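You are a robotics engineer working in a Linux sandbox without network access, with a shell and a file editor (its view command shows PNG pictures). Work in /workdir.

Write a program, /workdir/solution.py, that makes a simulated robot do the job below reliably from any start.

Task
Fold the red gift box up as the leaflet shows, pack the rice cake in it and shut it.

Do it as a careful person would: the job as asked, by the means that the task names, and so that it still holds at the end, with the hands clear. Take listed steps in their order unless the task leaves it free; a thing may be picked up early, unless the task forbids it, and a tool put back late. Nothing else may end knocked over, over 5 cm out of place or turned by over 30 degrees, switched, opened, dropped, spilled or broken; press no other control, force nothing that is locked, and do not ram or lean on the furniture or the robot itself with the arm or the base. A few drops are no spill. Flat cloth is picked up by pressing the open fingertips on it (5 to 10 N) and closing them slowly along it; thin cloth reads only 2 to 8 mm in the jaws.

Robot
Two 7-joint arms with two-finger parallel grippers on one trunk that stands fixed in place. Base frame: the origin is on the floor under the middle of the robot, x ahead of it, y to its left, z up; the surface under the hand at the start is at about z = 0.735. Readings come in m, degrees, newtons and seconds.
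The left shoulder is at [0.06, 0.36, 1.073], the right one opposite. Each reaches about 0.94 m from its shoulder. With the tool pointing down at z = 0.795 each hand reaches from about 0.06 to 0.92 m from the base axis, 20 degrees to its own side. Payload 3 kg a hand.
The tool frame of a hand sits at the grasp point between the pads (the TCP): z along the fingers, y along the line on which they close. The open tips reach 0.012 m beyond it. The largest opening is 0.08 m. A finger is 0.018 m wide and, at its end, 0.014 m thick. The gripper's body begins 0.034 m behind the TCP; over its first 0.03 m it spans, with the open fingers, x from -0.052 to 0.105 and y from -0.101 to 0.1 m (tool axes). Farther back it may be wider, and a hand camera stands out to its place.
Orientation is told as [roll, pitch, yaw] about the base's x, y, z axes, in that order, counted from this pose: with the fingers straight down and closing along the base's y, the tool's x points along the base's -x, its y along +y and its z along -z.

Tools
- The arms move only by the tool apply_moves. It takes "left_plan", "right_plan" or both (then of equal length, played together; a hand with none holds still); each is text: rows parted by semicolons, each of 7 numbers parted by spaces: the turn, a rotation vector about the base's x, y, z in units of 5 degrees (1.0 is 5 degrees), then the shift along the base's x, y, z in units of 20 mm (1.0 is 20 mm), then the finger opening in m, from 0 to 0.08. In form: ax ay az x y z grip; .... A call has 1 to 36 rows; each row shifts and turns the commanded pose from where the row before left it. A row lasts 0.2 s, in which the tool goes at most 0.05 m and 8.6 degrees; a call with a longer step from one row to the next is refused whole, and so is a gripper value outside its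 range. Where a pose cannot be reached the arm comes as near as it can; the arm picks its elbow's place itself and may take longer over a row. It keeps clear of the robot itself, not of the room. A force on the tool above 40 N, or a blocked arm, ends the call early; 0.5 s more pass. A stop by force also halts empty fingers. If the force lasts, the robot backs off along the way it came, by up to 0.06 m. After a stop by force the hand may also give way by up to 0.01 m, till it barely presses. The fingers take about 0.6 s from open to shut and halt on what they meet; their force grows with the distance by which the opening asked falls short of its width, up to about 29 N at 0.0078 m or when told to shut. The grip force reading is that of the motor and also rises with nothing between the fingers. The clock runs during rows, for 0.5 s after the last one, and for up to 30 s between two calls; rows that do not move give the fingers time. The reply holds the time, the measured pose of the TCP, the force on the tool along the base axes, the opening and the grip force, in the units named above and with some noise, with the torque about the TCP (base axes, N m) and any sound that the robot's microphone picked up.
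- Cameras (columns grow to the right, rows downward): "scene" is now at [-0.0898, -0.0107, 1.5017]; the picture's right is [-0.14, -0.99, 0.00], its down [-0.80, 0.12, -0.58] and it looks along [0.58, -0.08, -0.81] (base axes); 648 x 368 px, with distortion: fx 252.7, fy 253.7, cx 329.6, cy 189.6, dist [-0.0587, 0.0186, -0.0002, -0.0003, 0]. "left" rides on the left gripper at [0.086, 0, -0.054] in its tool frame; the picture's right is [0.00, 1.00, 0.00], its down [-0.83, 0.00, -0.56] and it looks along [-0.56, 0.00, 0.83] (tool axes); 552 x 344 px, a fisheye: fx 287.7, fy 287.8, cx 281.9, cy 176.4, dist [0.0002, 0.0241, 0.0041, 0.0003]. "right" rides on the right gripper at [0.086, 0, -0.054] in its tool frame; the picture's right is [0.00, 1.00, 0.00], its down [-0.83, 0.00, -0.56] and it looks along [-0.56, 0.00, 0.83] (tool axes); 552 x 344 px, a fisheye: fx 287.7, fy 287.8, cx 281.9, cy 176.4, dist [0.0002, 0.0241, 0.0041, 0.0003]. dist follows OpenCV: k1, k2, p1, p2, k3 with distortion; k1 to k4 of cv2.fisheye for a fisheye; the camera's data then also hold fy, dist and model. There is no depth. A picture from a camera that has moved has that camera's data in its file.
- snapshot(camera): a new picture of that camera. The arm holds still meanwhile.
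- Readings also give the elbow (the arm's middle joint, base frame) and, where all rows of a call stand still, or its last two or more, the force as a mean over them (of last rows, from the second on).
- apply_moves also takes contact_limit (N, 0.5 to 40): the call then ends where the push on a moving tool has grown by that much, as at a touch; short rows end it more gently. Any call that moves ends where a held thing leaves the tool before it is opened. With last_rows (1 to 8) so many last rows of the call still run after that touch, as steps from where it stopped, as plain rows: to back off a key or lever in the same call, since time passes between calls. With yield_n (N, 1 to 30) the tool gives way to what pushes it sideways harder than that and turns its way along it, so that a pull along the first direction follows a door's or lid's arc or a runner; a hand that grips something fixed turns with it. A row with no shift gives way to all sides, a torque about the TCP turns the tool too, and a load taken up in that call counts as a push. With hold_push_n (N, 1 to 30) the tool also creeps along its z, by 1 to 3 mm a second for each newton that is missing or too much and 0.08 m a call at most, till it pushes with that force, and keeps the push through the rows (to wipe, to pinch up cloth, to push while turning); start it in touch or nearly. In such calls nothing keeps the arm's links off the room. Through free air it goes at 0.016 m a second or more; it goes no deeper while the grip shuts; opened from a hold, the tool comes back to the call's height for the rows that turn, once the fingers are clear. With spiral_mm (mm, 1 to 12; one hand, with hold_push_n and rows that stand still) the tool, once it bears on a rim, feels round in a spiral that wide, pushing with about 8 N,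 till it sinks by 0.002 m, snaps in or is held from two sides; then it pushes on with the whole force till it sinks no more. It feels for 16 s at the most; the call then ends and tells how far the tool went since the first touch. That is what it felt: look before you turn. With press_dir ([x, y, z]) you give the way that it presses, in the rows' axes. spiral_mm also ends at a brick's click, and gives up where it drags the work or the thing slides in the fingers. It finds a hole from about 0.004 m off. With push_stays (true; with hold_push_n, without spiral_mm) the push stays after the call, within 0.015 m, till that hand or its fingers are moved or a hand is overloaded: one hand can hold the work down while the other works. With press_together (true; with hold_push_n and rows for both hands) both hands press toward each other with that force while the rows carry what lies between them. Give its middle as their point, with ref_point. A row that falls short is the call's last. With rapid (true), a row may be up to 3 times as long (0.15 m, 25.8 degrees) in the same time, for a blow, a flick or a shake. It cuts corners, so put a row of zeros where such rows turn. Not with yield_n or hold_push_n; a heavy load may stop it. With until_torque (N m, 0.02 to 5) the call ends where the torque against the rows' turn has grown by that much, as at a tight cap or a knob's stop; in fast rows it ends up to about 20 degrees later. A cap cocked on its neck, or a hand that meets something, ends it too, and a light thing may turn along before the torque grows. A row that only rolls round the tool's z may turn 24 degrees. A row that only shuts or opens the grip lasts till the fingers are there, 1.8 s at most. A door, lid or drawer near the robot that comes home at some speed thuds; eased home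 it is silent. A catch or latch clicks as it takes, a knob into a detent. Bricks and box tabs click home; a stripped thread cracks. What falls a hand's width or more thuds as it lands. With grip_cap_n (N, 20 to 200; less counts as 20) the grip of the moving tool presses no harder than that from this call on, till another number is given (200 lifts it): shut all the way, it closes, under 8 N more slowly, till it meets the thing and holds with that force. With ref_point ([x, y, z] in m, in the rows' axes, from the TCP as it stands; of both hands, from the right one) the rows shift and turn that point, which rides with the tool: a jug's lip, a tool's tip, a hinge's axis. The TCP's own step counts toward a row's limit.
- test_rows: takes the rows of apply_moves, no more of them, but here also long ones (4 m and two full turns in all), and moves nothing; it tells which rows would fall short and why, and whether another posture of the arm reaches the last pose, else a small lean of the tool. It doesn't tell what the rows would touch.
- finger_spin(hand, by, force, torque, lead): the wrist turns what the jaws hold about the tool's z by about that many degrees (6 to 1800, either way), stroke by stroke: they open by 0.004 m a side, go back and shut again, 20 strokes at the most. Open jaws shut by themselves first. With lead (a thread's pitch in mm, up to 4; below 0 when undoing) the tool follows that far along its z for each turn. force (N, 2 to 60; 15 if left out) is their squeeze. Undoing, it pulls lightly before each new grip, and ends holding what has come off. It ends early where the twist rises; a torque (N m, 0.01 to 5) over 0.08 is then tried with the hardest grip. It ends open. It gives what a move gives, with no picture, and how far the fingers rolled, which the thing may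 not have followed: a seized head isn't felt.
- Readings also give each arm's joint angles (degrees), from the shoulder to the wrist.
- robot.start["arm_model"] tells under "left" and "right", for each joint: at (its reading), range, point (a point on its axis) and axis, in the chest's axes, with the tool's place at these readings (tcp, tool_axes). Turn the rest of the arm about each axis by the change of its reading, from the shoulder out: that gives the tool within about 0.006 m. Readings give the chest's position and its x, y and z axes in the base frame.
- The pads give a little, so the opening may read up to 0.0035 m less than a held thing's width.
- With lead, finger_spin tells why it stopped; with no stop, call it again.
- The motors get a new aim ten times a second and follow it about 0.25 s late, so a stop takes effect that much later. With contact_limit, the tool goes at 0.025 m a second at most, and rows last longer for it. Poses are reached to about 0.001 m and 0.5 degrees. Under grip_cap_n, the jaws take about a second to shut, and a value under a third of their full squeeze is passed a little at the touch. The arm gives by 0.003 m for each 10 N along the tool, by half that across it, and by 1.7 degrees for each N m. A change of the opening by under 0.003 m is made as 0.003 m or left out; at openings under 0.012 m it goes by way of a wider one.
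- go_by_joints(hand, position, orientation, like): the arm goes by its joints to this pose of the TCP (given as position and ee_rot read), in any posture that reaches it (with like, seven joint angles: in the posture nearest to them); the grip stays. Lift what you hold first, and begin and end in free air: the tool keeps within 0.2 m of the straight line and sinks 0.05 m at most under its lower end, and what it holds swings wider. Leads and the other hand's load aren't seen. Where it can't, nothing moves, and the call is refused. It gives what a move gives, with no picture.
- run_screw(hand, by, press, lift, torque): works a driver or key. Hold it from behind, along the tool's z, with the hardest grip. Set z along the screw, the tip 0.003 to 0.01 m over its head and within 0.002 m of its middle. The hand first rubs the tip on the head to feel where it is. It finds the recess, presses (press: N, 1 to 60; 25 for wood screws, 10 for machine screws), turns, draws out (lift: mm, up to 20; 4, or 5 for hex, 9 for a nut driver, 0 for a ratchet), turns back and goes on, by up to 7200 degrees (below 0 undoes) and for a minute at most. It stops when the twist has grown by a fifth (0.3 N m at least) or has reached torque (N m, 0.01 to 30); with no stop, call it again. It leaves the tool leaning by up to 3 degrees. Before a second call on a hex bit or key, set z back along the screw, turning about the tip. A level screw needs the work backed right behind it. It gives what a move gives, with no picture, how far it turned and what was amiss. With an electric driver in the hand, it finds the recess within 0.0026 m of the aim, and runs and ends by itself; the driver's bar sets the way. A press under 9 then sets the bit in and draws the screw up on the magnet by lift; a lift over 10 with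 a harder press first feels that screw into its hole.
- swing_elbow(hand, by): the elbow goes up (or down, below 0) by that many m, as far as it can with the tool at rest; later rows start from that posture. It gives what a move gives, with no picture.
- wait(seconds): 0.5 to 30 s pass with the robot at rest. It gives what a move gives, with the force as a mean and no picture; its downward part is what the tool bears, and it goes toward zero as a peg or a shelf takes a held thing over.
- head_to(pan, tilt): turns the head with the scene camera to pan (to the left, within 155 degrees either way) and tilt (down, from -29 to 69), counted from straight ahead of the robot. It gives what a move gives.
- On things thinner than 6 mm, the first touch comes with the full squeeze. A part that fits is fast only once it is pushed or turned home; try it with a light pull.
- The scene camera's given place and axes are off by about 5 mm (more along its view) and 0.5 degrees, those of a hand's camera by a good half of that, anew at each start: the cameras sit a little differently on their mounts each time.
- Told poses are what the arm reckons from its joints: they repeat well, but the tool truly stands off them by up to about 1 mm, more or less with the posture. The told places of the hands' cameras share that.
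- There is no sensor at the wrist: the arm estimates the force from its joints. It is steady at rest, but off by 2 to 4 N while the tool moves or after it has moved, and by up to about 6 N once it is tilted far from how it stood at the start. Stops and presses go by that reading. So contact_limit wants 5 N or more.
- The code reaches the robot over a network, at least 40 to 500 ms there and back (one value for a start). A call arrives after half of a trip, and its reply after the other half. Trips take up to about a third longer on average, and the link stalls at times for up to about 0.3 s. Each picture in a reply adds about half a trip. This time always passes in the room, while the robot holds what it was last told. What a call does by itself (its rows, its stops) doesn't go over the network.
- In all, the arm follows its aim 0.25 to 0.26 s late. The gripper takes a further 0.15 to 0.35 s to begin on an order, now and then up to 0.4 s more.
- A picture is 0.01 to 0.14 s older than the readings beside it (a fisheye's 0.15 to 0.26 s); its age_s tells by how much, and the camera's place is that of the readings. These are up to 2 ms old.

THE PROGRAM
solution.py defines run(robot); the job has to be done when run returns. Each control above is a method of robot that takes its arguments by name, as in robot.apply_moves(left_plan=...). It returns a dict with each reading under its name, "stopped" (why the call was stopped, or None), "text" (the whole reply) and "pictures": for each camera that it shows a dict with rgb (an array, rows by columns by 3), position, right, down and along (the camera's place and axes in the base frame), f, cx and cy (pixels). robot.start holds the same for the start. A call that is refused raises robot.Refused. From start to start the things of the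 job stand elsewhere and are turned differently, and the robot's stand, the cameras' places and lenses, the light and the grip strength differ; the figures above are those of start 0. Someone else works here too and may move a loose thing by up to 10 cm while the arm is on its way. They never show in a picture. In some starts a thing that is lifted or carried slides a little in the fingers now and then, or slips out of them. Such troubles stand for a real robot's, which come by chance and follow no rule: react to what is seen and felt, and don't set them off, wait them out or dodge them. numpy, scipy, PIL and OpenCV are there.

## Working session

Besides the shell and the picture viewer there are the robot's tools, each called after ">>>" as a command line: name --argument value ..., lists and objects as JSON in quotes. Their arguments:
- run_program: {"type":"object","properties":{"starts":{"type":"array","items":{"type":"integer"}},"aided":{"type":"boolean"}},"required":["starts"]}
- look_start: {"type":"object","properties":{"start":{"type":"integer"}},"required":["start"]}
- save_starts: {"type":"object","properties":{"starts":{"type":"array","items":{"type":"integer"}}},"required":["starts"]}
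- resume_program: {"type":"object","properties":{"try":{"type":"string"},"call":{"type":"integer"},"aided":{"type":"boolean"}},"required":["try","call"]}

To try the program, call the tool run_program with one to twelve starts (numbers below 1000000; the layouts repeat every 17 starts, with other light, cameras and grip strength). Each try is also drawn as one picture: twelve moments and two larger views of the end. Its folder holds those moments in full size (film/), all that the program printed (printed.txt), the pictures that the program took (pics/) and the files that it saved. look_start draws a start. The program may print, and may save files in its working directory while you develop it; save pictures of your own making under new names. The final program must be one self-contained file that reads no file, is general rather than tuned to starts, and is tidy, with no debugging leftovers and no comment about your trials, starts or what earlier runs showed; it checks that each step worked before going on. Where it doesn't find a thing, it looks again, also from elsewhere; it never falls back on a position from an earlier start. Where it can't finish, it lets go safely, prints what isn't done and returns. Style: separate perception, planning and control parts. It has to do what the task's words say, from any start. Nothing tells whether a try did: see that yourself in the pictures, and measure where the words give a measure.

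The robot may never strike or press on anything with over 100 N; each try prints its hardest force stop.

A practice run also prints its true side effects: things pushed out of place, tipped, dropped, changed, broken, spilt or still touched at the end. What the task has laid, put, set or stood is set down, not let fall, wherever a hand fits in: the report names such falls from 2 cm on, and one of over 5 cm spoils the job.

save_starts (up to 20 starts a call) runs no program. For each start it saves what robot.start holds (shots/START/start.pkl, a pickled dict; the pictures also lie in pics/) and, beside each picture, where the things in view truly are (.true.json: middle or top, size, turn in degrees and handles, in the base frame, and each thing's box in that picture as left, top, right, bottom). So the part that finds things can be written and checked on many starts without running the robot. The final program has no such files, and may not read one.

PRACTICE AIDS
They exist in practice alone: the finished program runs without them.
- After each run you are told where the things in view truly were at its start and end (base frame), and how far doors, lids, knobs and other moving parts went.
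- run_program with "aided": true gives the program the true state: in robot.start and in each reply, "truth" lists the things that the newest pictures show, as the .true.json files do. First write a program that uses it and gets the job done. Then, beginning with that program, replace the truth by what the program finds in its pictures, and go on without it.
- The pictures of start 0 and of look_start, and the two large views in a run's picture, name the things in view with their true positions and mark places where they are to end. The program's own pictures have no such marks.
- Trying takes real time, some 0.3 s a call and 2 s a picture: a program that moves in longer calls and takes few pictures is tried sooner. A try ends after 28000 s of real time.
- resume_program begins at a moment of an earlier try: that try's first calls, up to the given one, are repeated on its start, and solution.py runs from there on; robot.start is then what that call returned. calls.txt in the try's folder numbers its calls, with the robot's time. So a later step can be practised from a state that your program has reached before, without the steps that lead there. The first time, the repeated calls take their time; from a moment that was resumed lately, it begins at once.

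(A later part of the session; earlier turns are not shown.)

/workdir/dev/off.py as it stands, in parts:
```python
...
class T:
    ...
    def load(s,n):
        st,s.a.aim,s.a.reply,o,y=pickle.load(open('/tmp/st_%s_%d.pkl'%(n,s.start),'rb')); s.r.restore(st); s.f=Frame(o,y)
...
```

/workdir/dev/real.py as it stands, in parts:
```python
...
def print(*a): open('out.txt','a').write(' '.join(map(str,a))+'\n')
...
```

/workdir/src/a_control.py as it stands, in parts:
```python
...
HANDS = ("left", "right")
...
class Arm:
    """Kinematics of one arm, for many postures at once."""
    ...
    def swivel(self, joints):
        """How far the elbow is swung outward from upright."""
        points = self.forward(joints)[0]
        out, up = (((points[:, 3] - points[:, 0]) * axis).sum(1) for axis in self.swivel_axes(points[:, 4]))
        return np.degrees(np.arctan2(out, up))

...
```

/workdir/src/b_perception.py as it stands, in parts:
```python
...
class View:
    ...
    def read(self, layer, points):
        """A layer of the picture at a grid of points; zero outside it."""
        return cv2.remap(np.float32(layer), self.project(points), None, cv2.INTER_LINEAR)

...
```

```bash
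cd /workdir && cat src/c_plan.py | tail -n +331; cat dev/spy.py
```

```text
def lift_bar(now):
    return [beat(FOLD, right=shifted(now["right"], u=-12, z=3)),
            beat(BRISK, right=[palm(-64, -90, 100, 8, 0), palm(-75, -170, 130, 8, 0)])]


ROLL_U = -15


def side_jaws(inward, z, side, gap):
    return put((0, 0, TIP), beside(0, 0, inward, z) + (ROLL_U, 0, 0), attitude(side=side), gap)


def roll_side(pinned):
    """The back of the inner finger rolls the flap over the ears, until the jaws stand astride the double wall.

    A flap that the ears pin down is first lifted with the jaws shut, so that the outer finger clears the board.
    """
    def pusher(point, lean=15, gap=64):
        return put((0, gap / 2 + 13, TIP), point + (ROLL_U, 0, 0), attitude(side=-lean), gap)
    if pinned:
        rise = [pusher(beside(np.interp(a, (20, 55), (114, 103)), a), np.interp(a, (30, 70), (30, 15)), 0)
                for a in steps(7, 70, 9)]
        lift = [beat(FOLD, right=rise[:3]), beat(BRISK, right=rise[3:]), beat(right=pusher(beside(104, 74)), rows=3)]
    else:
        rise = [pusher(beside(104, a)) for a in steps(30, 74)]
        lift = [beat(BRISK, right=rise)]
    over = [pusher(beside(np.interp(a, (90, 180), (44, 50)), a, 3.4, 62)) for a in steps(100, 180, 20)]
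    return [fly(right=[at_height(shifted(rise[0], v=-34), 150), shifted(rise[0], v=-24)]),
            *lift,
            beat(BRISK, right=pusher(beside(104, 88))),
            beat(FOLD, right=over),
            beat(right=side_jaws(15, 47, -13, 48), rows=3),
            beat(FOLD, right=[side_jaws(17, 38, -10, 48), side_jaws(14, 22, 0, 48)])]


DOUBLE_WALL = 9.3


def seat_side():
    return [beat(FOLD, right=side_jaws(5, 22, 0, 24), rows=3)]


def squeeze_side(gap, z=22):
    """The jaws swing the inner wall up against the ears, which brings its tab over the slot."""
    return [beat(SLOW, right=side_jaws(4, z, 0, 15)), beat(right=side_jaws(4, z, 0, gap)), beat(rows=2)]


def press_side(gap, z):
    """The palm comes down on the wall top."""
    return [beat(2, right=side_jaws(4, z, 0, gap)), beat(rows=2)]


def clamp_side():
    grip = side_jaws(4, 26, 0, 32)
    return [fly(right=[tips((-10, -220, 150), attitude(40, side=-25), 32), shifted(drawn_back(grip, 80), u=-15, v=-50),
                       drawn_back(grip, 60)]),
            beat(BRISK, right=grip),
            beat(right=grip._replace(gap=0))]


def leave_side(now):
    opened = now["right"]._replace(gap=24)
    return [beat(right=opened),
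            beat(BRISK, right=drawn_back(opened, 50)),
            beat(right=[shifted(drawn_back(opened, 80), v=-60), PARKED])]


def on_lid(wall, lid, along, depth, v):
    """A point along the lid from its hinge and at a depth in front of its inner face; lid counts from +u."""
    c, s = cos_sin(lid)
    return about(BACK, WALL, wall, v) + (along * c - depth * s, 0, along * s + depth * c)


PARKED = tips((0, -240, 170), attitude(70, side=-25), 40)


def park(now):
    return [beat(right=[at_height(now["right"], max(now["right"].point[2], 150)), PARKED])]


def push_lid_back(now, wall):
    def pusher(lid, depth=0):
        return put((-9, 0, TIP), on_lid(wall, lid, 116, depth, -60), attitude(), 0)
    arc = [pusher(lid) for lid in steps(wall, -12)]
    start = pusher(wall, 24)
    return [fly(right=[at_height(now["right"], 230), at_height(start, 230)]),
            beat(BRISK, right=start),
            beat(BRISK, right=arc),
            beat(),
            beat(BRISK, right=[pusher(lid) for lid in steps(0, 60)] + [pusher(60, 30)]),
            beat(right=[shifted(pusher(60, 30), v=-130), PARKED])]


def set_lid(now, wall, lid, stages):
    """The left hand, which holds the lid, takes the back wall and the lid through the stages, each a pair of angles."""
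    def moved(to_wall, to_lid):
        pose = swung(now["left"], on_lid(wall, lid, 0, 0, 0), "y", lid - to_lid)
        return shifted(pose, *(on_lid(to_wall, lid, 0, 0, 0) - on_lid(wall, lid, 0, 0, 0)))
    stages = np.array([(wall, lid), *stages])
    return [beat(FOLD, left=[moved(*angles) for angles in np.linspace(a, b, 6)[1:]])
            for a, b in zip(stages, stages[1:])]


# The cake is too soft for the grip of the jaws. Loose jaws steer it, and two hands carry it by its ends.

LOOSE_GAP, SLACK = 48, 16  # the cake turns that far between jaws that are that far open


def lies_ready(board, cake):
    """Whether the cake lies flat on the table and about along the lane, where both hands have room and reach it."""
    along, across = np.abs(cos_sin(cake.yaw - board.yaw))
    v = board.from_base(cake.centre)[1]
    return along > 0.9 and v - 60 * across > BOARD_HALF[1] + 16 and (v < CAKE_LANE + 35 or cake.centre[1] < 280)


def steering(board, cake):
    """A frame under the cake with u along it, and the least turn to the board's edge that the left wrist can make."""
    starts, ends = (yaw % 180 - np.array([0, 180, 360]) for yaw in (cake.yaw, board.yaw))
    ways = [(start, end - start) for start in starts for end in ends if -200 < start < 25 and -190 < end <= 10]
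    yaw, swing = min(ways, key=lambda way: abs(way[1]))
    return Frame((*cake.centre[:2], GROUND.origin[2]), yaw), swing


def loose_jaws(z, gap, yaw=0, place=(0, 0)):
    return tips((*place, z), attitude(yaw), gap)


def over_cake(now, z):
    return [fly(left=[at_height(now["left"], max(now["left"].point[2], z + TIP)), loose_jaws(z, 72)])]


def astride_cake():
    return [beat(SLOW + 1, left=loose_jaws(5, 72))]


def steer_cake(swing, place):
    """The jaws turn the cake, then shove it sideways to the place."""
    past = swing + np.clip(3 * swing, -SLACK, SLACK)
    return [beat(left=loose_jaws(5, LOOSE_GAP)), beat(rows=2),
            beat(rows=int(abs(past) / 5) + 1, left=loose_jaws(5, LOOSE_GAP, past)),
            beat(left=loose_jaws(5, LOOSE_GAP, swing)),
            beat(7, left=loose_jaws(5, LOOSE_GAP, swing, place)), beat(rows=2),
            beat(left=loose_jaws(5, 64, swing, place)),
            beat(BRISK, left=loose_jaws(150, 64, swing, place))]


Hold = namedtuple("Hold", "u v z yaw lean")  # the underside of a cake that lies along v at yaw 0; the wrists' lean
HOLD_HEIGHT, HOLD_SPAN, CLEAR_SPAN = 27, 61, 90
FINGER_BACK = (0, -54, TIP)
OVER_BOX, IN_BOX = Hold(-10, 0, 75, 0, 18), Hold(4, 0, 4.5, 0, 18)
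OVER_LID = 205


def hold_of(frame, cake):
    """For a cake on the table; the right hand takes its near end."""
    return Hold(*frame.from_base(cake.centre)[:2], -BOARD, (cake.yaw - frame.yaw + 70) % 180 - 160, 0)


def held_cake(frame, hold):
    return Cake(frame.to_base((hold.u, hold.v, hold.z + CAKE_SIZE[2] / 2)), frame.yaw + hold.yaw + 90, 0)


def cake_ends(hold, span=HOLD_SPAN, rise=0):
    """The back of each hand's inner finger stands at that span from the cake's middle."""
    axes = turn("z", hold.yaw) @ turn("y", -hold.lean)
    middle = np.array([hold.u, hold.v, hold.z + HOLD_HEIGHT + rise])
    return {hand: put(FINGER_BACK, middle + side * span * axes[:, 1], axes @ attitude(twist), 80)
            for hand, side, twist in (("left", 1, 0), ("right", -1, 180))}


def hold_now(now):
    """The hold that the hands are in, or None."""
    left, right = (now[hand].point + now[hand].axes @ FINGER_BACK for hand in HANDS)
    if abs(np.linalg.norm(left - right) / 2 - HOLD_SPAN) > 4 or min(now[hand].gap for hand in HANDS) < 80:
        return None
    return Hold(*(left + right) / 2 - (0, 0, HOLD_HEIGHT), np.degrees(np.arctan2(*(left - right)[1::-1])) - 90,
                np.degrees(np.arccos(min(-now["left"].axes[2, 2], 1))))


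def over_cake_ends(now, hold):
    """The right hand crosses over the box once the left one has made room."""
    ends = cake_ends(hold, CLEAR_SPAN, 60)
    crossing = [at_height(pose, OVER_LID) for pose in (now["right"], shifted(ends["right"], v=-40))]
    return [fly(left=ends["left"]), fly(right=[*crossing, ends["right"]])]


def beside_cake_ends(hold):
    return [beat(SLOW + 1, **cake_ends(hold, CLEAR_SPAN))]


def take_cake_ends(hold):
    return [beat(SLOW, **cake_ends(hold)), beat(rows=2)]


def carry_cake(step, *holds):
    """Row by row, so that the hands keep their distance."""
    beats = []
    for start, end in zip(holds, holds[1:]):
        change = np.subtract(end, start)
        rows = int(max(np.linalg.norm(change[:3]) / step, np.abs(change[3:]).max() / 5)) + 1
        beats += [beat(**cake_ends(Hold(*between))) for between in np.linspace(start, end, rows + 1)[1:]]
    return beats


def bring_cake(hold):
    """The cake is kept low while it is turned beside the box; the wrists lean toward the robot, off the lid."""
    lifted = hold._replace(z=max(hold.z, 14))
    beside = Hold(OVER_BOX.u, min(hold.v, 345), lifted.z, 0, hold.lean)
    return carry_cake(FOLD, hold, lifted) + carry_cake(BRISK, lifted, beside, OVER_BOX._replace(v=beside.v), OVER_BOX)


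def release_cake(hold):
    return [beat(SLOW, **cake_ends(hold, 72)), beat(FOLD, **cake_ends(hold, 72, 40)),
            beat(BRISK, **cake_ends(hold, CLEAR_SPAN, 110))]


def lay_cake():
    return carry_cake(FOLD, OVER_BOX, IN_BOX._replace(z=45), IN_BOX) + release_cake(IN_BOX)


def slide_cake(start, end):
    return carry_cake(FOLD, start, start._replace(z=start.z + 4), end._replace(z=end.z + 4), end) + release_cake(end)


def return_cake(hold, end):
    return carry_cake(BRISK, hold, hold._replace(v=end.v), end._replace(z=hold.z), end)


def clear_off(now):
    """Both hands rise from the cake's ends, and the right one goes back to its own side."""
    return [beat(left=at_height(now["left"], OVER_LID), right=at_height(shifted(now["right"], v=-40), OVER_LID)),
            beat(right=Pose(np.array([0, -170, OVER_LID]), attitude(90), 76))]


def fold_wing(now, wall, lid):
    """The rear finger, reaching in from the side, sweeps the right wing round."""
    def pusher(depth, v):
        return put((-7, -30, TIP), on_lid(wall, lid, 54, depth, v), attitude(90, back=90 - lid, side=-52), 60)
    start = pusher(-25, -124)
    arc = [pusher(*spot) for spot in ((-3, -124), (18, -118), (32, -105), (38, -88), (35, -72), (30, -58))]
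    clear = drawn_back(now["right"], 60)
    return [fly(right=[clear, tips((clear.point[0], -170, 170), attitude(45, side=-25), 60), drawn_back(start, 50)]),
            beat(BRISK, right=start),
            beat(FOLD, right=arc),
            beat(),
            beat(BRISK, right=[arc[4], arc[3], pusher(36, -125)]),
            beat(right=drawn_back(pusher(36, -125), 50))]


def on_tuck(wall, lid, fold, radius, v):
    """A point on the outside of the tuck flap."""
    c, s = cos_sin(fold)
    return on_lid(wall, lid, LID + radius * c + CARD / 2 * s, radius * s - CARD / 2 * c, v)


def fold_tuck(wall, lid):
    """The front finger sweeps the tuck flap over; the other one stays behind the lid."""
    def pusher(fold):
        behind = np.interp(lid + fold, (150, 190), (13, 0))
        return put((0, -38 - behind, TIP), on_tuck(wall, lid, fold, 38, 30), attitude(-90), 76)
    arc = [pusher(fold) for fold in steps(0, 130, 15)]
    start = shifted(arc[0], u=14)
    return [fly(left=[shifted(start, v=150, z=50), shifted(start, z=50)]),
            beat(BRISK, left=start),
            beat(FOLD, left=arc),
            beat(),
            beat(BRISK, left=[pusher(100), pusher(70), shifted(pusher(70), z=25)])]


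def take_side_wall(now):
    grip = Pose(np.array([-25, 95, 54.0]), attitude(back=-32), 28)
    return [fly(left=[shifted(now["left"], u=-40, v=110), drawn_back(grip, 110), drawn_back(grip, 50)]),
            beat(BRISK, left=grip),
            beat(left=grip._replace(gap=0))]


def wing_jaws(wall, lid, outward=0.0):
    """Astride the lid's right edge: the outer fingertip presses the wing in, the inner one lies on the lid."""
    axes = turn("y", 0.45 * (90 - lid)) @ turn("z", -45) @ attitude(back=45)
    return pad(-1, on_lid(wall, lid, 58, 22, -84 - outward), axes, 35)


def take_wings(wall, lid):
    near = wing_jaws(wall, lid, 22)
    return [both(FAST, [drawn_back(near, 50)])._replace(free=True),
            both(BRISK, [near]),
            both(SLOW, [wing_jaws(wall, lid)])]


def wings_in(wall, start, end):
    return [both(SLOW + 2, [wing_jaws(wall, lid) for lid in steps(start, end, 8)[1:]])]


def crease_lid(wall):
    """The outer fingers pass outside the walls; the inner ones push the lid on, so that it keeps the wings in."""
    def jaws(lid, outward):
        pose = wing_jaws(wall, 147, outward)
        return shifted(pose, *(on_lid(wall, lid, 62, 0, 0) - on_lid(wall, 147, 62, 0, 0)))
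    return [both(SLOW + 2, [jaws(147, 20), jaws(158, 26), jaws(166, 26)]),
            both(FOLD, [jaws(lid, 26) for lid in (150, 135, 120)]),
            both(FAST, [drawn_back(jaws(115, 30), 50)])]


def hold_wall_top():
    def holder(z):
        return put((5.5, 0, TIP), (-8, 102.5, z), attitude(-90, side=22), 40)
    return [fly(left=shifted(holder(100), v=25)), beat(BRISK, left=holder(68)), beat(3, left=holder(54.5))]


RIDGE_GAP, RIDGE_LEAN = 31, 28


def ridge_jaws(wall, lid, fold, lean, gap, radius=38):
    """The right hand is astride the ridge between lid and tuck flap, with its front pad's end on the flap."""
    return pad(1, on_tuck(wall, lid, fold, radius, 5), attitude(90, back=-lean, side=-15), gap)


def take_ridge(wall, lid, fold):
    """The front finger folds the tuck flap under the lid, which stays up until the flap has passed the front wall."""
    start = ridge_jaws(wall, lid, fold, RIDGE_LEAN, 56, 40)
    arc = [ridge_jaws(wall, *angles, RIDGE_LEAN, 56, 40) for angles in ((lid, 80), (134, 95), (138, 110), (143, 122))]
    return [fly(right=drawn_back(start, 50)), beat(BRISK, right=drawn_back(start, 8)), beat(SLOW, right=[start, *arc])]


def lower_lid(wall):
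    return [beat(SLOW, 2, right=ridge_jaws(wall, 146, 123, RIDGE_LEAN, 44)),
            beat(SLOW, 2, right=ridge_jaws(wall, 148, 124, RIDGE_LEAN, RIDGE_GAP)),
            beat(SLOW, right=ridge_jaws(wall, 153, 124, RIDGE_LEAN, RIDGE_GAP))]


def tuck_in(wall):
    """The front finger guides the flap in behind the front wall while the rear one rocks the lid down."""
    def jaws(lid, fold, lean):
        radius = (RIDGE_GAP * cos_sin(180 - lid + lean)[1] - CARD / 2) / cos_sin(fold)[1]
        return ridge_jaws(wall, lid, fold, lean, RIDGE_GAP, radius)
    return [beat(SLOW, right=[jaws(*stage) for stage in ((158, 116, 24), (163, 106, 15), (168, 99, 6), (174, 94, -4))])]


SETTLING_ROWS = 9  # after a shorter press the lid springs part of the way back


def press_lid():
    """Without leaving the lid, the fingertips slide to its front edge and press it down."""
    def presser(z):
        return tips((-22, 5, z), attitude(90, side=-15), RIDGE_GAP)
    return [beat(2, right=presser(64)),
            beat(2, right=presser(59)),
            beat(rows=SETTLING_ROWS),
            beat(2, right=presser(67)),
            beat(BRISK, right=presser(110))]


def press_lid_home():
    """Shut jaws keep off the front edge, so they cannot lift the lid again as they leave."""
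    def presser(z):
        return tips((-16, 0, z), attitude(90, side=-15), 0)
    return [fly(right=presser(120)),
            beat(FOLD, right=presser(72)),
            beat(3, right=presser(59)),
            beat(rows=SETTLING_ROWS),
            beat(2, right=presser(67)),
            beat(BRISK, right=presser(110))]

# ---- development driver ----
import json,traceback,time
say=print
def print(*a): open('out.txt','a').write(' '.join(map(str,a))+'\n'); (say(*a) if str(a[0]).startswith(('Try','Stop','The box','Trace')) else None)
np.set_printoptions(precision=0,suppress=True,linewidth=200)
LONG={'F':'front wall','B':'back wall','Lid':'lid','T':'tuck flap'}
for n_,w_ in (('l','left'),('r','right')):
    LONG.update({n_+'fe':w_+' front ear',n_+'be':w_+' back ear',n_+'w':w_+' lid wing',n_+'o':w_+' outer wall',n_+'t':w_+' wall top',n_+'i':w_+' inner wall'})
SH={v:k for k,v in LONG.items()}
def dump(f,d): open(f,'a').write(json.dumps(d,default=lambda a:a.tolist() if hasattr(a,'tolist') else [a.origin,a.yaw])+'\n')
class Spy:
    def __init__(s,robot):
        s.robot=robot; s.start=robot.start; s.Refused=robot.Refused; s.n=RESUME['n'] if RESUME else 0; s.things={}; s.when={}; s.notes=[]; s.see(robot.start); s.was={}
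    def see(s,r):
        for t in r.get('truth',[]): k=t['name'].replace('red gift box ',''); s.things[k]=t; s.when[k]=s.n
    def __getattr__(s,name):
        def call(**k):
            r=getattr(s.robot,name)(**k); s.n+=1; s.see(r); s.notes+=['HOP']*(name in('go_by_joints','swing_elbow'))
            for l in r['text'].split('\n') if name!='snapshot' else ():
                key=l.split(':')[0]
                if not(key.startswith(('left_','right_','chest','head','time_s','stopped','stops so')) or 'allow a turn' in key): s.notes.append(l[:160])
            if r.get('stopped'): s.notes.append('STOP '+r['stopped'][:110])
            dump('log.jsonl',{'n':s.n,'call':name,'args':k,**{k:v for k,v in r.items() if k not in('pictures','arm_model')}})
            return r
        return call
    def box(s):
        b=s.things['red gift box']; return Box(Frame((b['centre'][0]*1000,b['centre'][1]*1000,744),b['yaw']+90),{c:s.things.get(c,{'now':0})['now'] for c in CREASES})
    def cake(s): c=s.things['rice cake']; return Cake(np.array(c['centre'])*1000,c['yaw'],0)
    def fresh(s,k): return s.when.get(k,-9)>s.n-3
    def cakeline(s):
        if 'rice cake' not in s.things or not JOB.board: return ''
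        c=s.cake(); k=(tuple(np.round(c.centre)),round(c.yaw)); old,s.ck=s.__dict__.get('ck'),k
        return '' if k==old else ' cake%s y%.0f t%d'%(JOB.board.from_base(c.centre),(c.yaw-JOB.board.yaw+90)%180-90,s.things['rice cake']['tilt'])
    def line(s,f):
        if 'red gift box' not in s.things: return ''
        b=s.box(); A=b.angles; t=' '.join('%s=%.0f'%(SH[k],A[k]) for k in CREASES if abs(A[k]-s.was.get(k,0))>2); s.was={k:(v if abs(v-s.was.get(k,0))>2 else s.was.get(k,0)) for k,v in A.items()}
        return 'd%s y%.0f t%d | %s'%(f.from_base(b.frame.origin)[:2],b.frame.yaw-f.yaw,s.things['red gift box']['tilt'],t)
NAMES=[]
def named(n,f):
    def w(*a,**k):
        r=f(*a,**k)
        if isinstance(r,list) and r and isinstance(r[0],Beat): NAMES.append(n)
        return r
    return w
for n_ in PLANS: globals()[n_]=named(n_,globals()[n_])
play0=Arms.play
def play(s,f,beats,later=(),**k):
    name='+'.join(NAMES)+('~' if f.side<0 else ''); NAMES.clear(); SPY.notes=[]; err=''
    try: play0(s,f,beats,later,**k)
    except Trouble as e: err=' TROUBLE '+str(e)[:160]; raise
    finally:
        R=s.reply; g=JOB.box.frame if JOB.box else GROUND
        print('%d %s t=%.0f %s | %s %s%s'%(SPY.n,name,R['time_s'],SPY.line(g)+SPY.cakeline(),' '.join('%s%s g%.1f/%.0f'%(h[0],np.array(R[h+'_force'])@g.axes,R[h+'_finger_gap']*1000,R[h+'_grip_force']) for h in HANDS),' '.join(SPY.notes),err))
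Arms.play=play
def guarded(f,*a):
    try: return f(*a)
    except Exception: print(traceback.format_exc())
def berr(b,t): return np.r_[t.frame.from_base(b.frame.origin)[:2],b.frame.yaw-t.frame.yaw]
locate0,find_cake0,held0,inside0,calibrate0=locate_box,find_cake,cake_is_at,cake_is_inside,Eyes.calibrate
def locate_box(guess,views,changed,*a):
    t0=time.process_time(); b=guarded(locate0,guess,views,changed,*a); dt=time.process_time()-t0
    dump('looks.jsonl',{'n':SPY.n,'what':'box','guess':guess,'changed':changed,'more':a,'mounts':JOB.eyes.mounts,'got':b})
    if not SPY.things:
        print('    look',SPY.n,b and berr(b,guess),b and ' '.join('%s=%.0f'%(SH[c],b.angles[c]) for c in CREASES if c in changed or abs(b.angles[c]-guess.angles[c])>4)); return b
    t=SPY.box(); t=t._replace(angles={c:a if SPY.fresh(c) else (b or guess).angles[c] for c,a in t.angles.items()})
    wrong=[c for c in CREASES if b and abs(b.angles[c]-t.angles[c])>(5 if SH[c] in('F','B','Lid') else 12)]
    helped=ASSIST and SPY.fresh('red gift box') and (not b or np.abs(berr(b,t)*[1,1,1.5]).max()>3.5 or any(c in changed or SH[c] in('F','B','Lid') for c in wrong))
    print('    look %d %.1fs guess%s got%s %s %s'%(SPY.n,dt,berr(guess,t),b and berr(b,t),' '.join('%s%+.0f'%(SH[c],b.angles[c]-t.angles[c]) for c in wrong),'ASSIST'*bool(helped)))
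    return t if helped else b
def cake_report(what,c,limit,extra):
    dump('looks.jsonl',{'n':SPY.n,'what':what,'mounts':JOB.eyes.mounts,'got':c,**extra})
    if 'rice cake' not in SPY.things: print('   ',what,SPY.n,c and (c.centre,round(c.yaw))); return c
    t=SPY.cake(); e=c and np.r_[c.centre-t.centre,(c.yaw-t.yaw+90)%180-90]; helped=ASSIST and SPY.fresh('rice cake') and (not c or np.abs(e).max()>limit)
    print('   ',what,SPY.n,t.centre,'t%d'%SPY.things['rice cake']['tilt'],'err',e,'ASSIST'*bool(helped)); return t if helped else c
def find_cake(views,board,near,radius): return cake_report('cake',guarded(find_cake0,views,board,near,radius),8,{'board':board,'near':near,'radius':radius})
follow0,down0=follow_cake,lid_is_down
def follow_cake(views,board,cake): return cake_report('follow',guarded(follow0,views,board,cake),8,{'board':board,'before':cake})
def lid_is_down(box,views):
    r=down0(box,views); print('    down',r); return r
def cake_is_at(views,c):
    f,sc=fit_cake(c,views); print('    held score %.0f'%sc,f.centre-c.centre); cake_report('held',f,99,{'at':c}); return guarded(held0,views,c)
def cake_is_inside(box,views):
    r=guarded(inside0,box,views); dump('looks.jsonl',{'n':SPY.n,'what':'inside','guess':box,'mounts':JOB.eyes.mounts,'got':bool(r)})
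    if 'rice cake' not in SPY.things: print('    inside',r); return r
    p=SPY.box().frame.from_base(SPY.cake().centre); t=abs(p[0])<30 and abs(p[1])<30 and p[2]<32
    print('    inside',r,p,'ASSIST'*bool(ASSIST and t!=r)); return t if ASSIST else r
def calibrate(s,blank,views):
    b=calibrate0(s,blank,views); print('    calibrate',SPY.n,b and (berr(b,SPY.box()) if SPY.things else b.frame.origin),*[m*[1,1,1,570,570,570] for m in s.mounts.values()]); return b
Eyes.calibrate=calibrate
init0=Job.__init__
def init(s,robot):
    global JOB; JOB=s; init0(s,robot)
    if RESUME:
        s.box=Box(Frame(*RESUME['box'][0]),RESUME['box'][1]); s.board=Frame(*RESUME['board']); s.cake=Cake(np.array(RESUME['cake'][0]),*RESUME['cake'][1:])
        s.seen=s.box.angles; s.eyes.mounts={k:np.array(v) for k,v in RESUME['mounts'].items()}; s.arms.aim={h:Pose(np.array(p),np.array(R),g) for h,(p,R,g) in RESUME['aim'].items()}
Job.__init__=init
def staged(i,name,f):
    def w(s):
        if RESUME and i<RESUME['stage'] or i>UNTIL: return
        dump('state.jsonl',{'n':SPY.n,'stage':i,'box':s.box,'board':s.board,'cake':s.cake,'mounts':s.eyes.mounts,'aim':s.arms.aim}); f(s)
    return w
for i_,n_ in enumerate(STAGES): setattr(Job,n_,staged(i_,n_,getattr(Job,n_)))
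run0=run
def run(robot):
    global SPY; SPY=Spy(robot); guarded(run0,SPY)
```

```bash
cd /workdir && export OMP_NUM_THREADS=1 OPENBLAS_NUM_THREADS=1 && cat dev/build.py && ls shots | head -40 && cat > dev/sw.py <<'E'
import sys,json,pickle,glob
exec(open('src/a_control.py').read())
st=pickle.load(open('shots/0/start.pkl','rb'))
for run in sys.argv[1:]:
    L=[json.loads(l) for l in open(run+'/log.jsonl')]
    names={}
    for l in open(run+'/out.txt'):
        w=l.split()
        if w and w[0].isdigit(): names[int(w[0])]=w[1]
    arms={h:Arm(st,h) for h in HANDS}
    out=[]
    for r in L:
        if 'left_joint angles' not in r: continue
        sw=[arms[h].swivel(np.radians([r[h+'_joint angles']]))[0] for h in HANDS]
        if r['n'] in names or r['call'] in('swing_elbow','go_by_joints'):
            out.append((r['n'],names.get(r['n'],r['call']),sw))
    print(run)
    print('  '+'; '.join('%d %s %.0f/%.0f'%(n,k[:14],*s) for n,k,s in out if min(s)<14 or 'cake' in k))
E
python3 dev/sw.py runs/090_*
```

```text
"""build.py: plain solution.py.  build.py spy [ASSIST=0] [UNTIL=stage] [RUN=runs/x STAGE=n] [PATCH=file]: with the logging driver"""
import sys,os,json,re
s=''.join(open('/workdir/src/'+f).read() for f in sorted(os.listdir('/workdir/src')) if f.endswith('.py'))
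if len(sys.argv)>1:
    o=dict(a.split('=') for a in sys.argv[2:]); R=None
    if 'RUN' in o: R=[r for r in map(json.loads,open(o['RUN']+'/state.jsonl')) if r['stage']==int(o['STAGE'])][-1]; print('resume at call',R['n'])
    plans=[n for n in re.findall(r'^def (\w+)',open('/workdir/src/c_plan.py').read(),re.M) if n not in('scoop_front_edge',)]
    stages=re.findall(r'", job\.(\w+)\)',s)
    s+=(open(o['PATCH']).read() if 'PATCH' in o else '')+'\nRESUME=%r\nASSIST=%s\nUNTIL=%s\nPLANS=%r\nSTAGES=%r\n'%(R,o.get('ASSIST',1),o.get('UNTIL',9),plans,stages)+open('/workdir/dev/spy.py').read()
compile(s,'s','exec'); open('/workdir/solution.py','w').write(s)
0
1
10
11
12
13
14
15
16
2
3
4
5
6
7
8
9
runs/090_start510
  1 go_by_joints 20/-3; 15 over_cake 53/38; 19 over_cake 53/38; 27 over_cake 56/38; 31 over_cake 56/38; 35 steer_cake+ove 55/38; 36 astride_cake 56/38; 42 over_cake 16/38; 72 fold_back_wall 53/0; 76 take_front_wal 40/-5; 77 carry 39/-3; 81 fold_ear 39/3; 85 fold_ear 39/-26; 89 raise_side 39/6; 174 over_cake 27/74; 178 over_cake_ends 50/74; 180 t=341 50/-3; 184 swing_elbow 70/-3; 185 take_cake_ends 70/-3; 186 beside_cake_en 70/-3; 190 take_cake_ends 69/-3; 192 carry_cake+car 61/-0; 196 clear_off 61/11; 217 let_go_lid~ 78/5
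runs/090_start512
  1 go_by_joints 23/0; 14 over_cake 33/47; 18 over_cake 33/47; 22 steer_cake+ove 34/47; 23 astride_cake 34/47; 30 over_cake 31/48; 62 take_front_wal -20/37; 63 carry -30/39; 67 fold_ear -30/36; 71 fold_ear -30/18; 75 raise_side -30/50; 79 take_lid~ -30/46; 80 let_go_front -19/46; 84 fold_ear~ -37/46; 88 fold_ear~ -29/46; 92 set_gap~ -29/46; 96 retake_lid~ -29/45; 97 raise_side~ -16/46; 101 swing_lid~ -16/49; 106 bar_side~ -29/49; 107 let_go_lid~ -29/47; 108 park -29/72; 113 roll_side -29/28; 114 seat_side -29/28; 115 squeeze_side -29/28; 116 leave_side -29/68; 121 roll_side -29/22; 122 seat_side -29/22; 123 squeeze_side -29/22; 124 press_side+squ -29/22; 125 squeeze_side -29/21; 126 leave_side -29/63; 130 take_lid~ -29/38; 131 lift_bar~ -16/38; 132 set_gap~ -16/38; 136 retake_lid~ -16/39; 137 roll_side~ -39/39; 138 seat_side~ -39/39; 139 squeeze_side~ -38/39; 140 press_side+squ -39/39; 141 squeeze_side~ -39/39; 142 let_go_lid~ -39/35; 143 leave_side~ -2/35; 147 swing_elbow -2/53; 148 clamp_side -2/45; 149 fold_wing~ -10/44; 154 push_lid_back~ 0/44; 158 leave_side 0/76; 162 over_cake 1/76; 166 over_cake_ends -35/76; 167 t=342 -34/52; 168 t=343 -34/52; 169 draw_back -34/52; 170 stand_up -34/52; 174 clear_off -33/64; 175 over_cake 2/64; 179 over_cake_ends -36/64; 180 t=362 -36/50; 181 t=363 -36/50; 182 draw_back -36/50; 183 stand_up -36/50; 187 clear_off -35/64; 188 over_cake 2/64; 192 over_cake_ends -38/64; 193 t=383 -38/50; 194 t=384 -38/50; 195 draw_back -38/50; 196 stand_up -38/50; 200 t=389 -38/50; 201 draw_back -36/50; 202 draw_back -36/50
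runs/090_start513
  1 go_by_joints 21/-0; 14 over_cake 32/32; 18 over_cake 36/32; 22 steer_cake+ove 36/32; 23 astride_cake 36/32; 28 over_cake 24/32; 58 fold_back_wall 48/1; 62 take_front_wal 38/-4; 63 carry 34/-3; 67 fold_ear 34/-0; 71 fold_ear 34/-29; 75 raise_side 34/6; 86 fold_ear~ 14/46; 165 over_cake 64/77; 169 over_cake_ends 57/77; 176 take_cake_ends 57/84; 177 beside_cake_en 57/80; 181 take_cake_ends 57/80; 183 carry_cake+car 39/69
runs/090_start514
  1 go_by_joints 22/-2; 15 over_cake 44/35; 19 over_cake 43/35; 23 steer_cake+ove 43/35; 24 astride_cake 44/35; 29 over_cake 41/35; 159 over_cake 65/64; 163 over_cake_ends 55/64; 169 take_cake_ends 55/54; 170 beside_cake_en 55/54; 174 take_cake_ends 54/54; 176 carry_cake+car 43/44; 180 carry_cake+rel 42/43
runs/090_start516
  1 go_by_joints 18/-0; 14 over_cake 48/35; 18 over_cake 49/35; 22 steer_cake+ove 49/35; 23 astride_cake 49/35; 29 over_cake 12/35; 161 over_cake 27/69; 165 over_cake_ends 51/69; 170 take_cake_ends 50/43; 171 beside_cake_en 51/43; 175 take_cake_ends 49/44; 177 carry_cake+car 35/25; 181 carry_cake+rel 33/26; 202 let_go_lid~ 77/10
runs/090_start517
  1 go_by_joints 22/-1; 15 over_cake 54/55; 19 over_cake 54/55; 23 steer_cake+ove 54/55; 24 astride_cake 54/55; 30 over_cake 50/55; 34 over_cake 50/55; 38 over_cake_ends 37/55; 43 take_cake_ends 37/47; 44 beside_cake_en 37/47; 48 take_cake_ends 37/49; 49 carry_cake+rel 40/54; 51 over_cake 51/52; 144 roll_side 44/13; 145 seat_side 44/12; 146 squeeze_side 44/12; 147 press_side+squ 45/12; 148 squeeze_side 44/12; 149 leave_side 44/4; 186 over_cake 51/55; 190 over_cake_ends 41/55; 195 take_cake_ends 42/55; 196 beside_cake_en 41/54; 200 take_cake_ends 41/55; 201 carry_cake+car 28/34; 205 carry_cake+rel 25/32
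runs/090_start518
  1 go_by_joints 18/0; 14 over_cake 23/49; 144 over_cake 24/64; 148 over_cake_ends 43/64; 154 take_cake_ends 44/55; 155 beside_cake_en 44/56; 159 take_cake_ends 43/56; 161 carry_cake+car 33/44; 165 carry_cake+rel 31/44
runs/090_start520
  1 go_by_joints 19/-0; 14 over_cake 15/38; 18 over_cake 24/38; 22 steer_cake+ove 23/38; 23 astride_cake 24/38; 28 over_cake 15/38; 156 over_cake 30/63; 160 over_cake_ends 51/63; 166 take_cake_ends 52/55; 167 beside_cake_en 51/54; 171 take_cake_ends 51/55; 173 carry_cake+car 38/45; 177 carry_cake+rel 35/44; 198 let_go_lid~ 73/14
runs/090_start522
  1 go_by_joints 19/-2; 14 over_cake 47/26; 147 over_cake 66/63; 151 over_cake_ends 57/63; 157 take_cake_ends 56/53; 158 beside_cake_en 57/54; 162 take_cake_ends 55/53; 164 carry_cake+car 46/43; 168 carry_cake+rel 44/42; 189 let_go_lid~ 74/14
runs/090_start523
  1 go_by_joints 18/-0; 14 over_cake 36/43; 18 over_cake 37/43; 22 steer_cake+ove 38/43; 23 astride_cake 39/43; 30 over_cake 26/43; 159 over_cake 26/80; 163 over_cake_ends 49/80; 169 take_cake_ends 69/57; 170 beside_cake_en 69/56; 174 take_cake_ends 69/57; 176 carry_cake+car 63/46; 180 carry_cake+rel 63/45
runs/090_start525
  1 go_by_joints 18/-2; 6 survey 14/25; 14 over_cake 24/41; 18 over_cake 28/41; 23 steer_cake+ove 39/41; 24 astride_cake 39/41; 30 over_cake 29/41; 86 fold_ear~ 12/41; 157 over_cake 65/82; 161 over_cake_ends 57/82; 166 take_cake_ends 56/54; 167 beside_cake_en 57/55; 171 take_cake_ends 55/55; 173 carry_cake+car 44/-1; 177 carry_cake+rel 41/11; 199 let_go_lid~ 72/6
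runs/090_start526
  1 go_by_joints 18/0; 14 over_cake 31/43; 18 over_cake 34/43; 22 steer_cake+ove 34/43; 23 astride_cake 35/43; 28 over_cake 25/43; 158 over_cake 65/74; 162 over_cake_ends 59/74; 167 take_cake_ends 58/56; 168 beside_cake_en 59/56; 172 take_cake_ends 58/56; 174 carry_cake+car 41/42; 178 carry_cake+rel 38/40
```

```bash
cd /workdir && export OMP_NUM_THREADS=1 OPENBLAS_NUM_THREADS=1 && cat > dev/sw2.py <<'E'
import sys,json,pickle,glob
exec(open('src/a_control.py').read())
np.set_printoptions(precision=0,suppress=True,linewidth=200)
st=pickle.load(open('shots/0/start.pkl','rb'))
run,n0,n1=sys.argv[1],int(sys.argv[2]),int(sys.argv[3])
L=[json.loads(l) for l in open(run+'/log.jsonl')]
names={}
for l in open(run+'/out.txt'):
    w=l.split()
    if w and w[0].isdigit(): names[int(w[0])]=w[1]
arms={h:Arm(st,h) for h in HANDS}
for r in L:
    if 'left_joint angles' not in r or not n0<=r['n']<=n1 or r['call']=='snapshot': continue
    print(r['n'],r['call'][:6],names.get(r['n'],'')[:14],*['| %s %s sw%.0f'%(np.array(r[h+'_position'])*1000,np.array(r[h+'_joint angles']),arms[h].swivel(np.radians([r[h+'_joint angles']]))[0]) for h in HANDS])
E
python3 dev/sw2.py runs/090_start512 40 64; python3 dev/sw2.py runs/090_start510 66 92;  python3 dev/sw2.py runs/090_start510 170 200; python3 -c "
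import pickle; st=pickle.load(open('shots/0/start.pkl','rb')); print(st['arm_model']['left']['range'])"
```

```text
42 apply_ set_gap | [410. 145. 906.] [-68.  41.  95. 150. -57.  51. -18.] sw41 | [ 412. -186.  906.] [-78.  42.  98. 153. -58.  51. -23.] sw41
43 apply_ touch_blank | [410. 145. 906.] [-68.  41.  95. 150. -57.  51. -18.] sw41 | [ 406. -115.  762.] [-26.  47.  51. 130. -29.  53.  49.] sw36
44 swing_  | [410. 145. 906.] [-67.  50.  94. 148. -64.  59. -14.] sw51 | [ 406. -115.  762.] [-26.  47.  51. 130. -29.  52.  49.] sw36
45 apply_ ease_back_crea | [223.  -4. 758.] [   0.   47.   62.  148. -104.   61.   58.] sw42 | [ 408. -115.  762.] [-26.  47.  51. 130. -29.  52.  49.] sw36
46 apply_ touch_blank | [224.  -4. 758.] [   0.   47.   62.  148. -104.   61.   58.] sw42 | [ 347. -116.  762.] [-28.  43.  53. 140. -30.  46.  52.] sw35
47 apply_ bear_down | [224.  -4. 758.] [   0.   47.   62.  148. -104.   61.   58.] sw42 | [ 347. -116.  762.] [-28.  43.  53. 140. -30.  46.  52.] sw35
48 apply_ leave_front_ed | [212.  -3. 808.] [-19.  45.  74. 153. -99.  46.  46.] sw44 | [ 347. -116.  762.] [-28.  43.  53. 140. -30.  46.  52.] sw35
52 apply_ fold_front_wal | [242.  -0. 826.] [ -16.   33.   76.  155. -110.   52.   60.] sw33 | [ 349. -115.  762.] [-28.  43.  53. 140. -29.  46.  53.] sw35
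56 apply_ hold_side_flap | [333. 152. 761.] [ 155.  -34. -136.  167.   -3.  -18.  -76.] sw27 | [ 349. -115.  762.] [-28.  43.  53. 140. -30.  46.  52.] sw34
57 apply_  | [332. 152. 761.] [ 155.  -33. -136.  167.   -3.  -17.  -76.] sw27 | [355.  -8. 931.] [-36.  26.  83. 135. -14.  55.  59.] sw26
58 apply_ fold_back_wall | [332. 152. 761.] [ 155.  -33. -136.  167.   -3.  -17.  -76.] sw27 | [464. -11. 971.] [-28.  31.  71. 116. -18.  67.  54.] sw30
62 apply_ take_front_wal | [273.  53. 774.] [115.  32. -36. 161.  37. -14. -44.] sw-20 | [ 384. -240.  956.] [-107.   42.  122.  160.  -44.   54.   54.] sw37
63 apply_ carry | [382. -88. 775.] [107.  46. -41. 131.  33.   6. -47.] sw-30 | [ 491. -381.  956.] [-106.   39.  103.  145.  -47.   56.   33.] sw39
68 swing_  | [ 256. -171.  826.] [  14.   47.   62.  126. -101.   60.   50.] sw41 | [ 363. -285.  761.] [-66.  53.  63. 146. -54.  61.  49.] sw48
69 apply_ hold_side_flap | [343. -19. 762.] [ -26.   62.   56.  136. -104.   25.   22.] sw53 | [ 363. -285.  761.] [-66.  53.  63. 146. -54.  61.  49.] sw48
70 swing_  | [343. -19. 762.] [ -26.   62.   57.  137. -104.   25.   22.] sw53 | [ 363. -286.  762.] [-77.  78.  71. 143. -71.  83.  58.] sw75
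71 apply_  | [341. -20. 762.] [ -26.   62.   56.  137. -105.   25.   22.] sw53 | [ 365. -180.  931.] [ -3. -13.  31. 152.  17.  57.  14.] sw-7
72 apply_ fold_back_wall | [341. -20. 762.] [ -26.   62.   56.  137. -105.   25.   22.] sw53 | [ 475. -181.  970.] [ -7.   1.  28. 131.   7.  65.  17.] sw0
76 apply_ take_front_wal | [ 283. -117.  775.] [ 11.  49.  57. 127. -92.  55.  39.] sw40 | [ 388. -412.  956.] [-18. -28.  10. 166.   7.  43. -11.] sw-5
77 apply_ carry | [379. -88. 776.] [  2.  50.  54. 124. -94.  51.  29.] sw39 | [ 487. -382.  956.] [-17. -10.  14. 149.   4.  42.  -4.] sw-3
81 apply_ fold_ear | [379. -89. 775.] [  2.  50.  54. 124. -94.  51.  30.] sw39 | [ 457. -274.  840.] [-19.   6.  31. 161.   6.   2. -38.] sw3
85 apply_ fold_ear | [379. -89. 775.] [  2.  50.  54. 124. -94.  51.  30.] sw39 | [ 410. -269.  838.] [108.  26. -84. 158.  66.  35.   2.] sw-26
89 apply_ raise_side | [379. -88. 775.] [  2.  49.  54. 124. -94.  50.  30.] sw39 | [ 428. -340.  862.] [ 68.  -6. -72. 158.  43.  32. -41.] sw6
170 apply_ leave_side | [466.  80. 932.] [-61.  53.  85. 142. -53.  37. -11.] sw53 | [ 433. -408.  932.] [ 61. -74. -86. 152. -56.  64. -42.] sw74
174 apply_ over_cake | [552. 128. 957.] [-46.  27.  75. 125. -34.  52.  50.] sw27 | [ 433. -409.  932.] [ 61. -74. -86. 152. -56.  64. -41.] sw74
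178 apply_ over_cake_ends | [698. 131. 833.] [-27.  62.  60.  92. -60.  62. -38.] sw50 | [ 433. -409.  932.] [ 61. -74. -86. 152. -56.  64. -41.] sw74
179 swing_  | [698. 132. 833.] [-27.  62.  60.  93. -60.  62. -38.] sw50 | [ 433. -408.  932.] [ 37. -21. -55. 157.  11.  41. -90.] sw18
180 apply_ t=341 | [697. 131. 833.] [-27.  62.  60.  93. -60.  62. -38.] sw50 | [409. 125. 834.] [ 61.  29.  -7. 116.   6.  35. -41.] sw-3
184 swing_  | [697. 132. 832.] [-33.  77.  75.  92. -77.  75. -34.] sw70 | [410. 125. 834.] [ 61.  29.  -7. 117.   6.  35. -41.] sw-3
185 apply_ take_cake_ends | [695. 127. 810.] [-32.  78.  73.  92. -78.  72. -34.] sw70 | [407. 126. 809.] [ 61.  32.  -6. 116.   6.  32. -40.] sw-3
186 apply_ beside_cake_en | [695. 128. 775.] [-32.  81.  70.  90. -81.  70. -34.] sw70 | [407. 127. 774.] [ 60.  36.  -6. 115.   7.  29. -41.] sw-3
190 apply_ take_cake_ends | [667. 128. 775.] [-34.  79.  70.  97. -81.  69. -30.] sw69 | [433. 127. 774.] [ 58.  38.  -5. 111.   7.  31. -43.] sw-3
191 apply_  | [446.  14. 858.] [-36.  62.  80. 135. -95.  66.  98.] sw60 | [ 430. -216.  857.] [ 40.   2. -28. 159. -68.   4. -97.] sw-1
192 apply_ carry_cake+car | [442. -49. 857.] [-24.  64.  78. 126. -94.  68. 100.] sw61 | [ 425. -280.  857.] [ 34.   0. -34. 162. -78.   1. -98.] sw-0
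196 apply_ clear_off | [441. -50. 949.] [-29.  60.  90. 126. -84.  73.  95.] sw61 | [ 436. -335.  949.] [ 34. -21. -32. 158. -17.  41. -70.] sw11
197 apply_ park | [441. -50. 949.] [-29.  60.  90. 126. -84.  73.  95.] sw61 | [ 431. -410.  932.] [ 40. -23. -59. 157.   7.  41. -88.] sw20
198 apply_ park~ | [464.  79. 932.] [-62.  82.  90. 139. -77.  60.   0.] sw82 | [ 431. -410.  932.] [ 40. -23. -59. 157.   7.  41. -88.] sw20
[[-164.0, 164.0], [-99.0, 99.0], [-164.0, 164.0], [6.0, 174.0], [-164.0, 164.0], [-33.0, 179.0], [-209.0, 119.0]]
```

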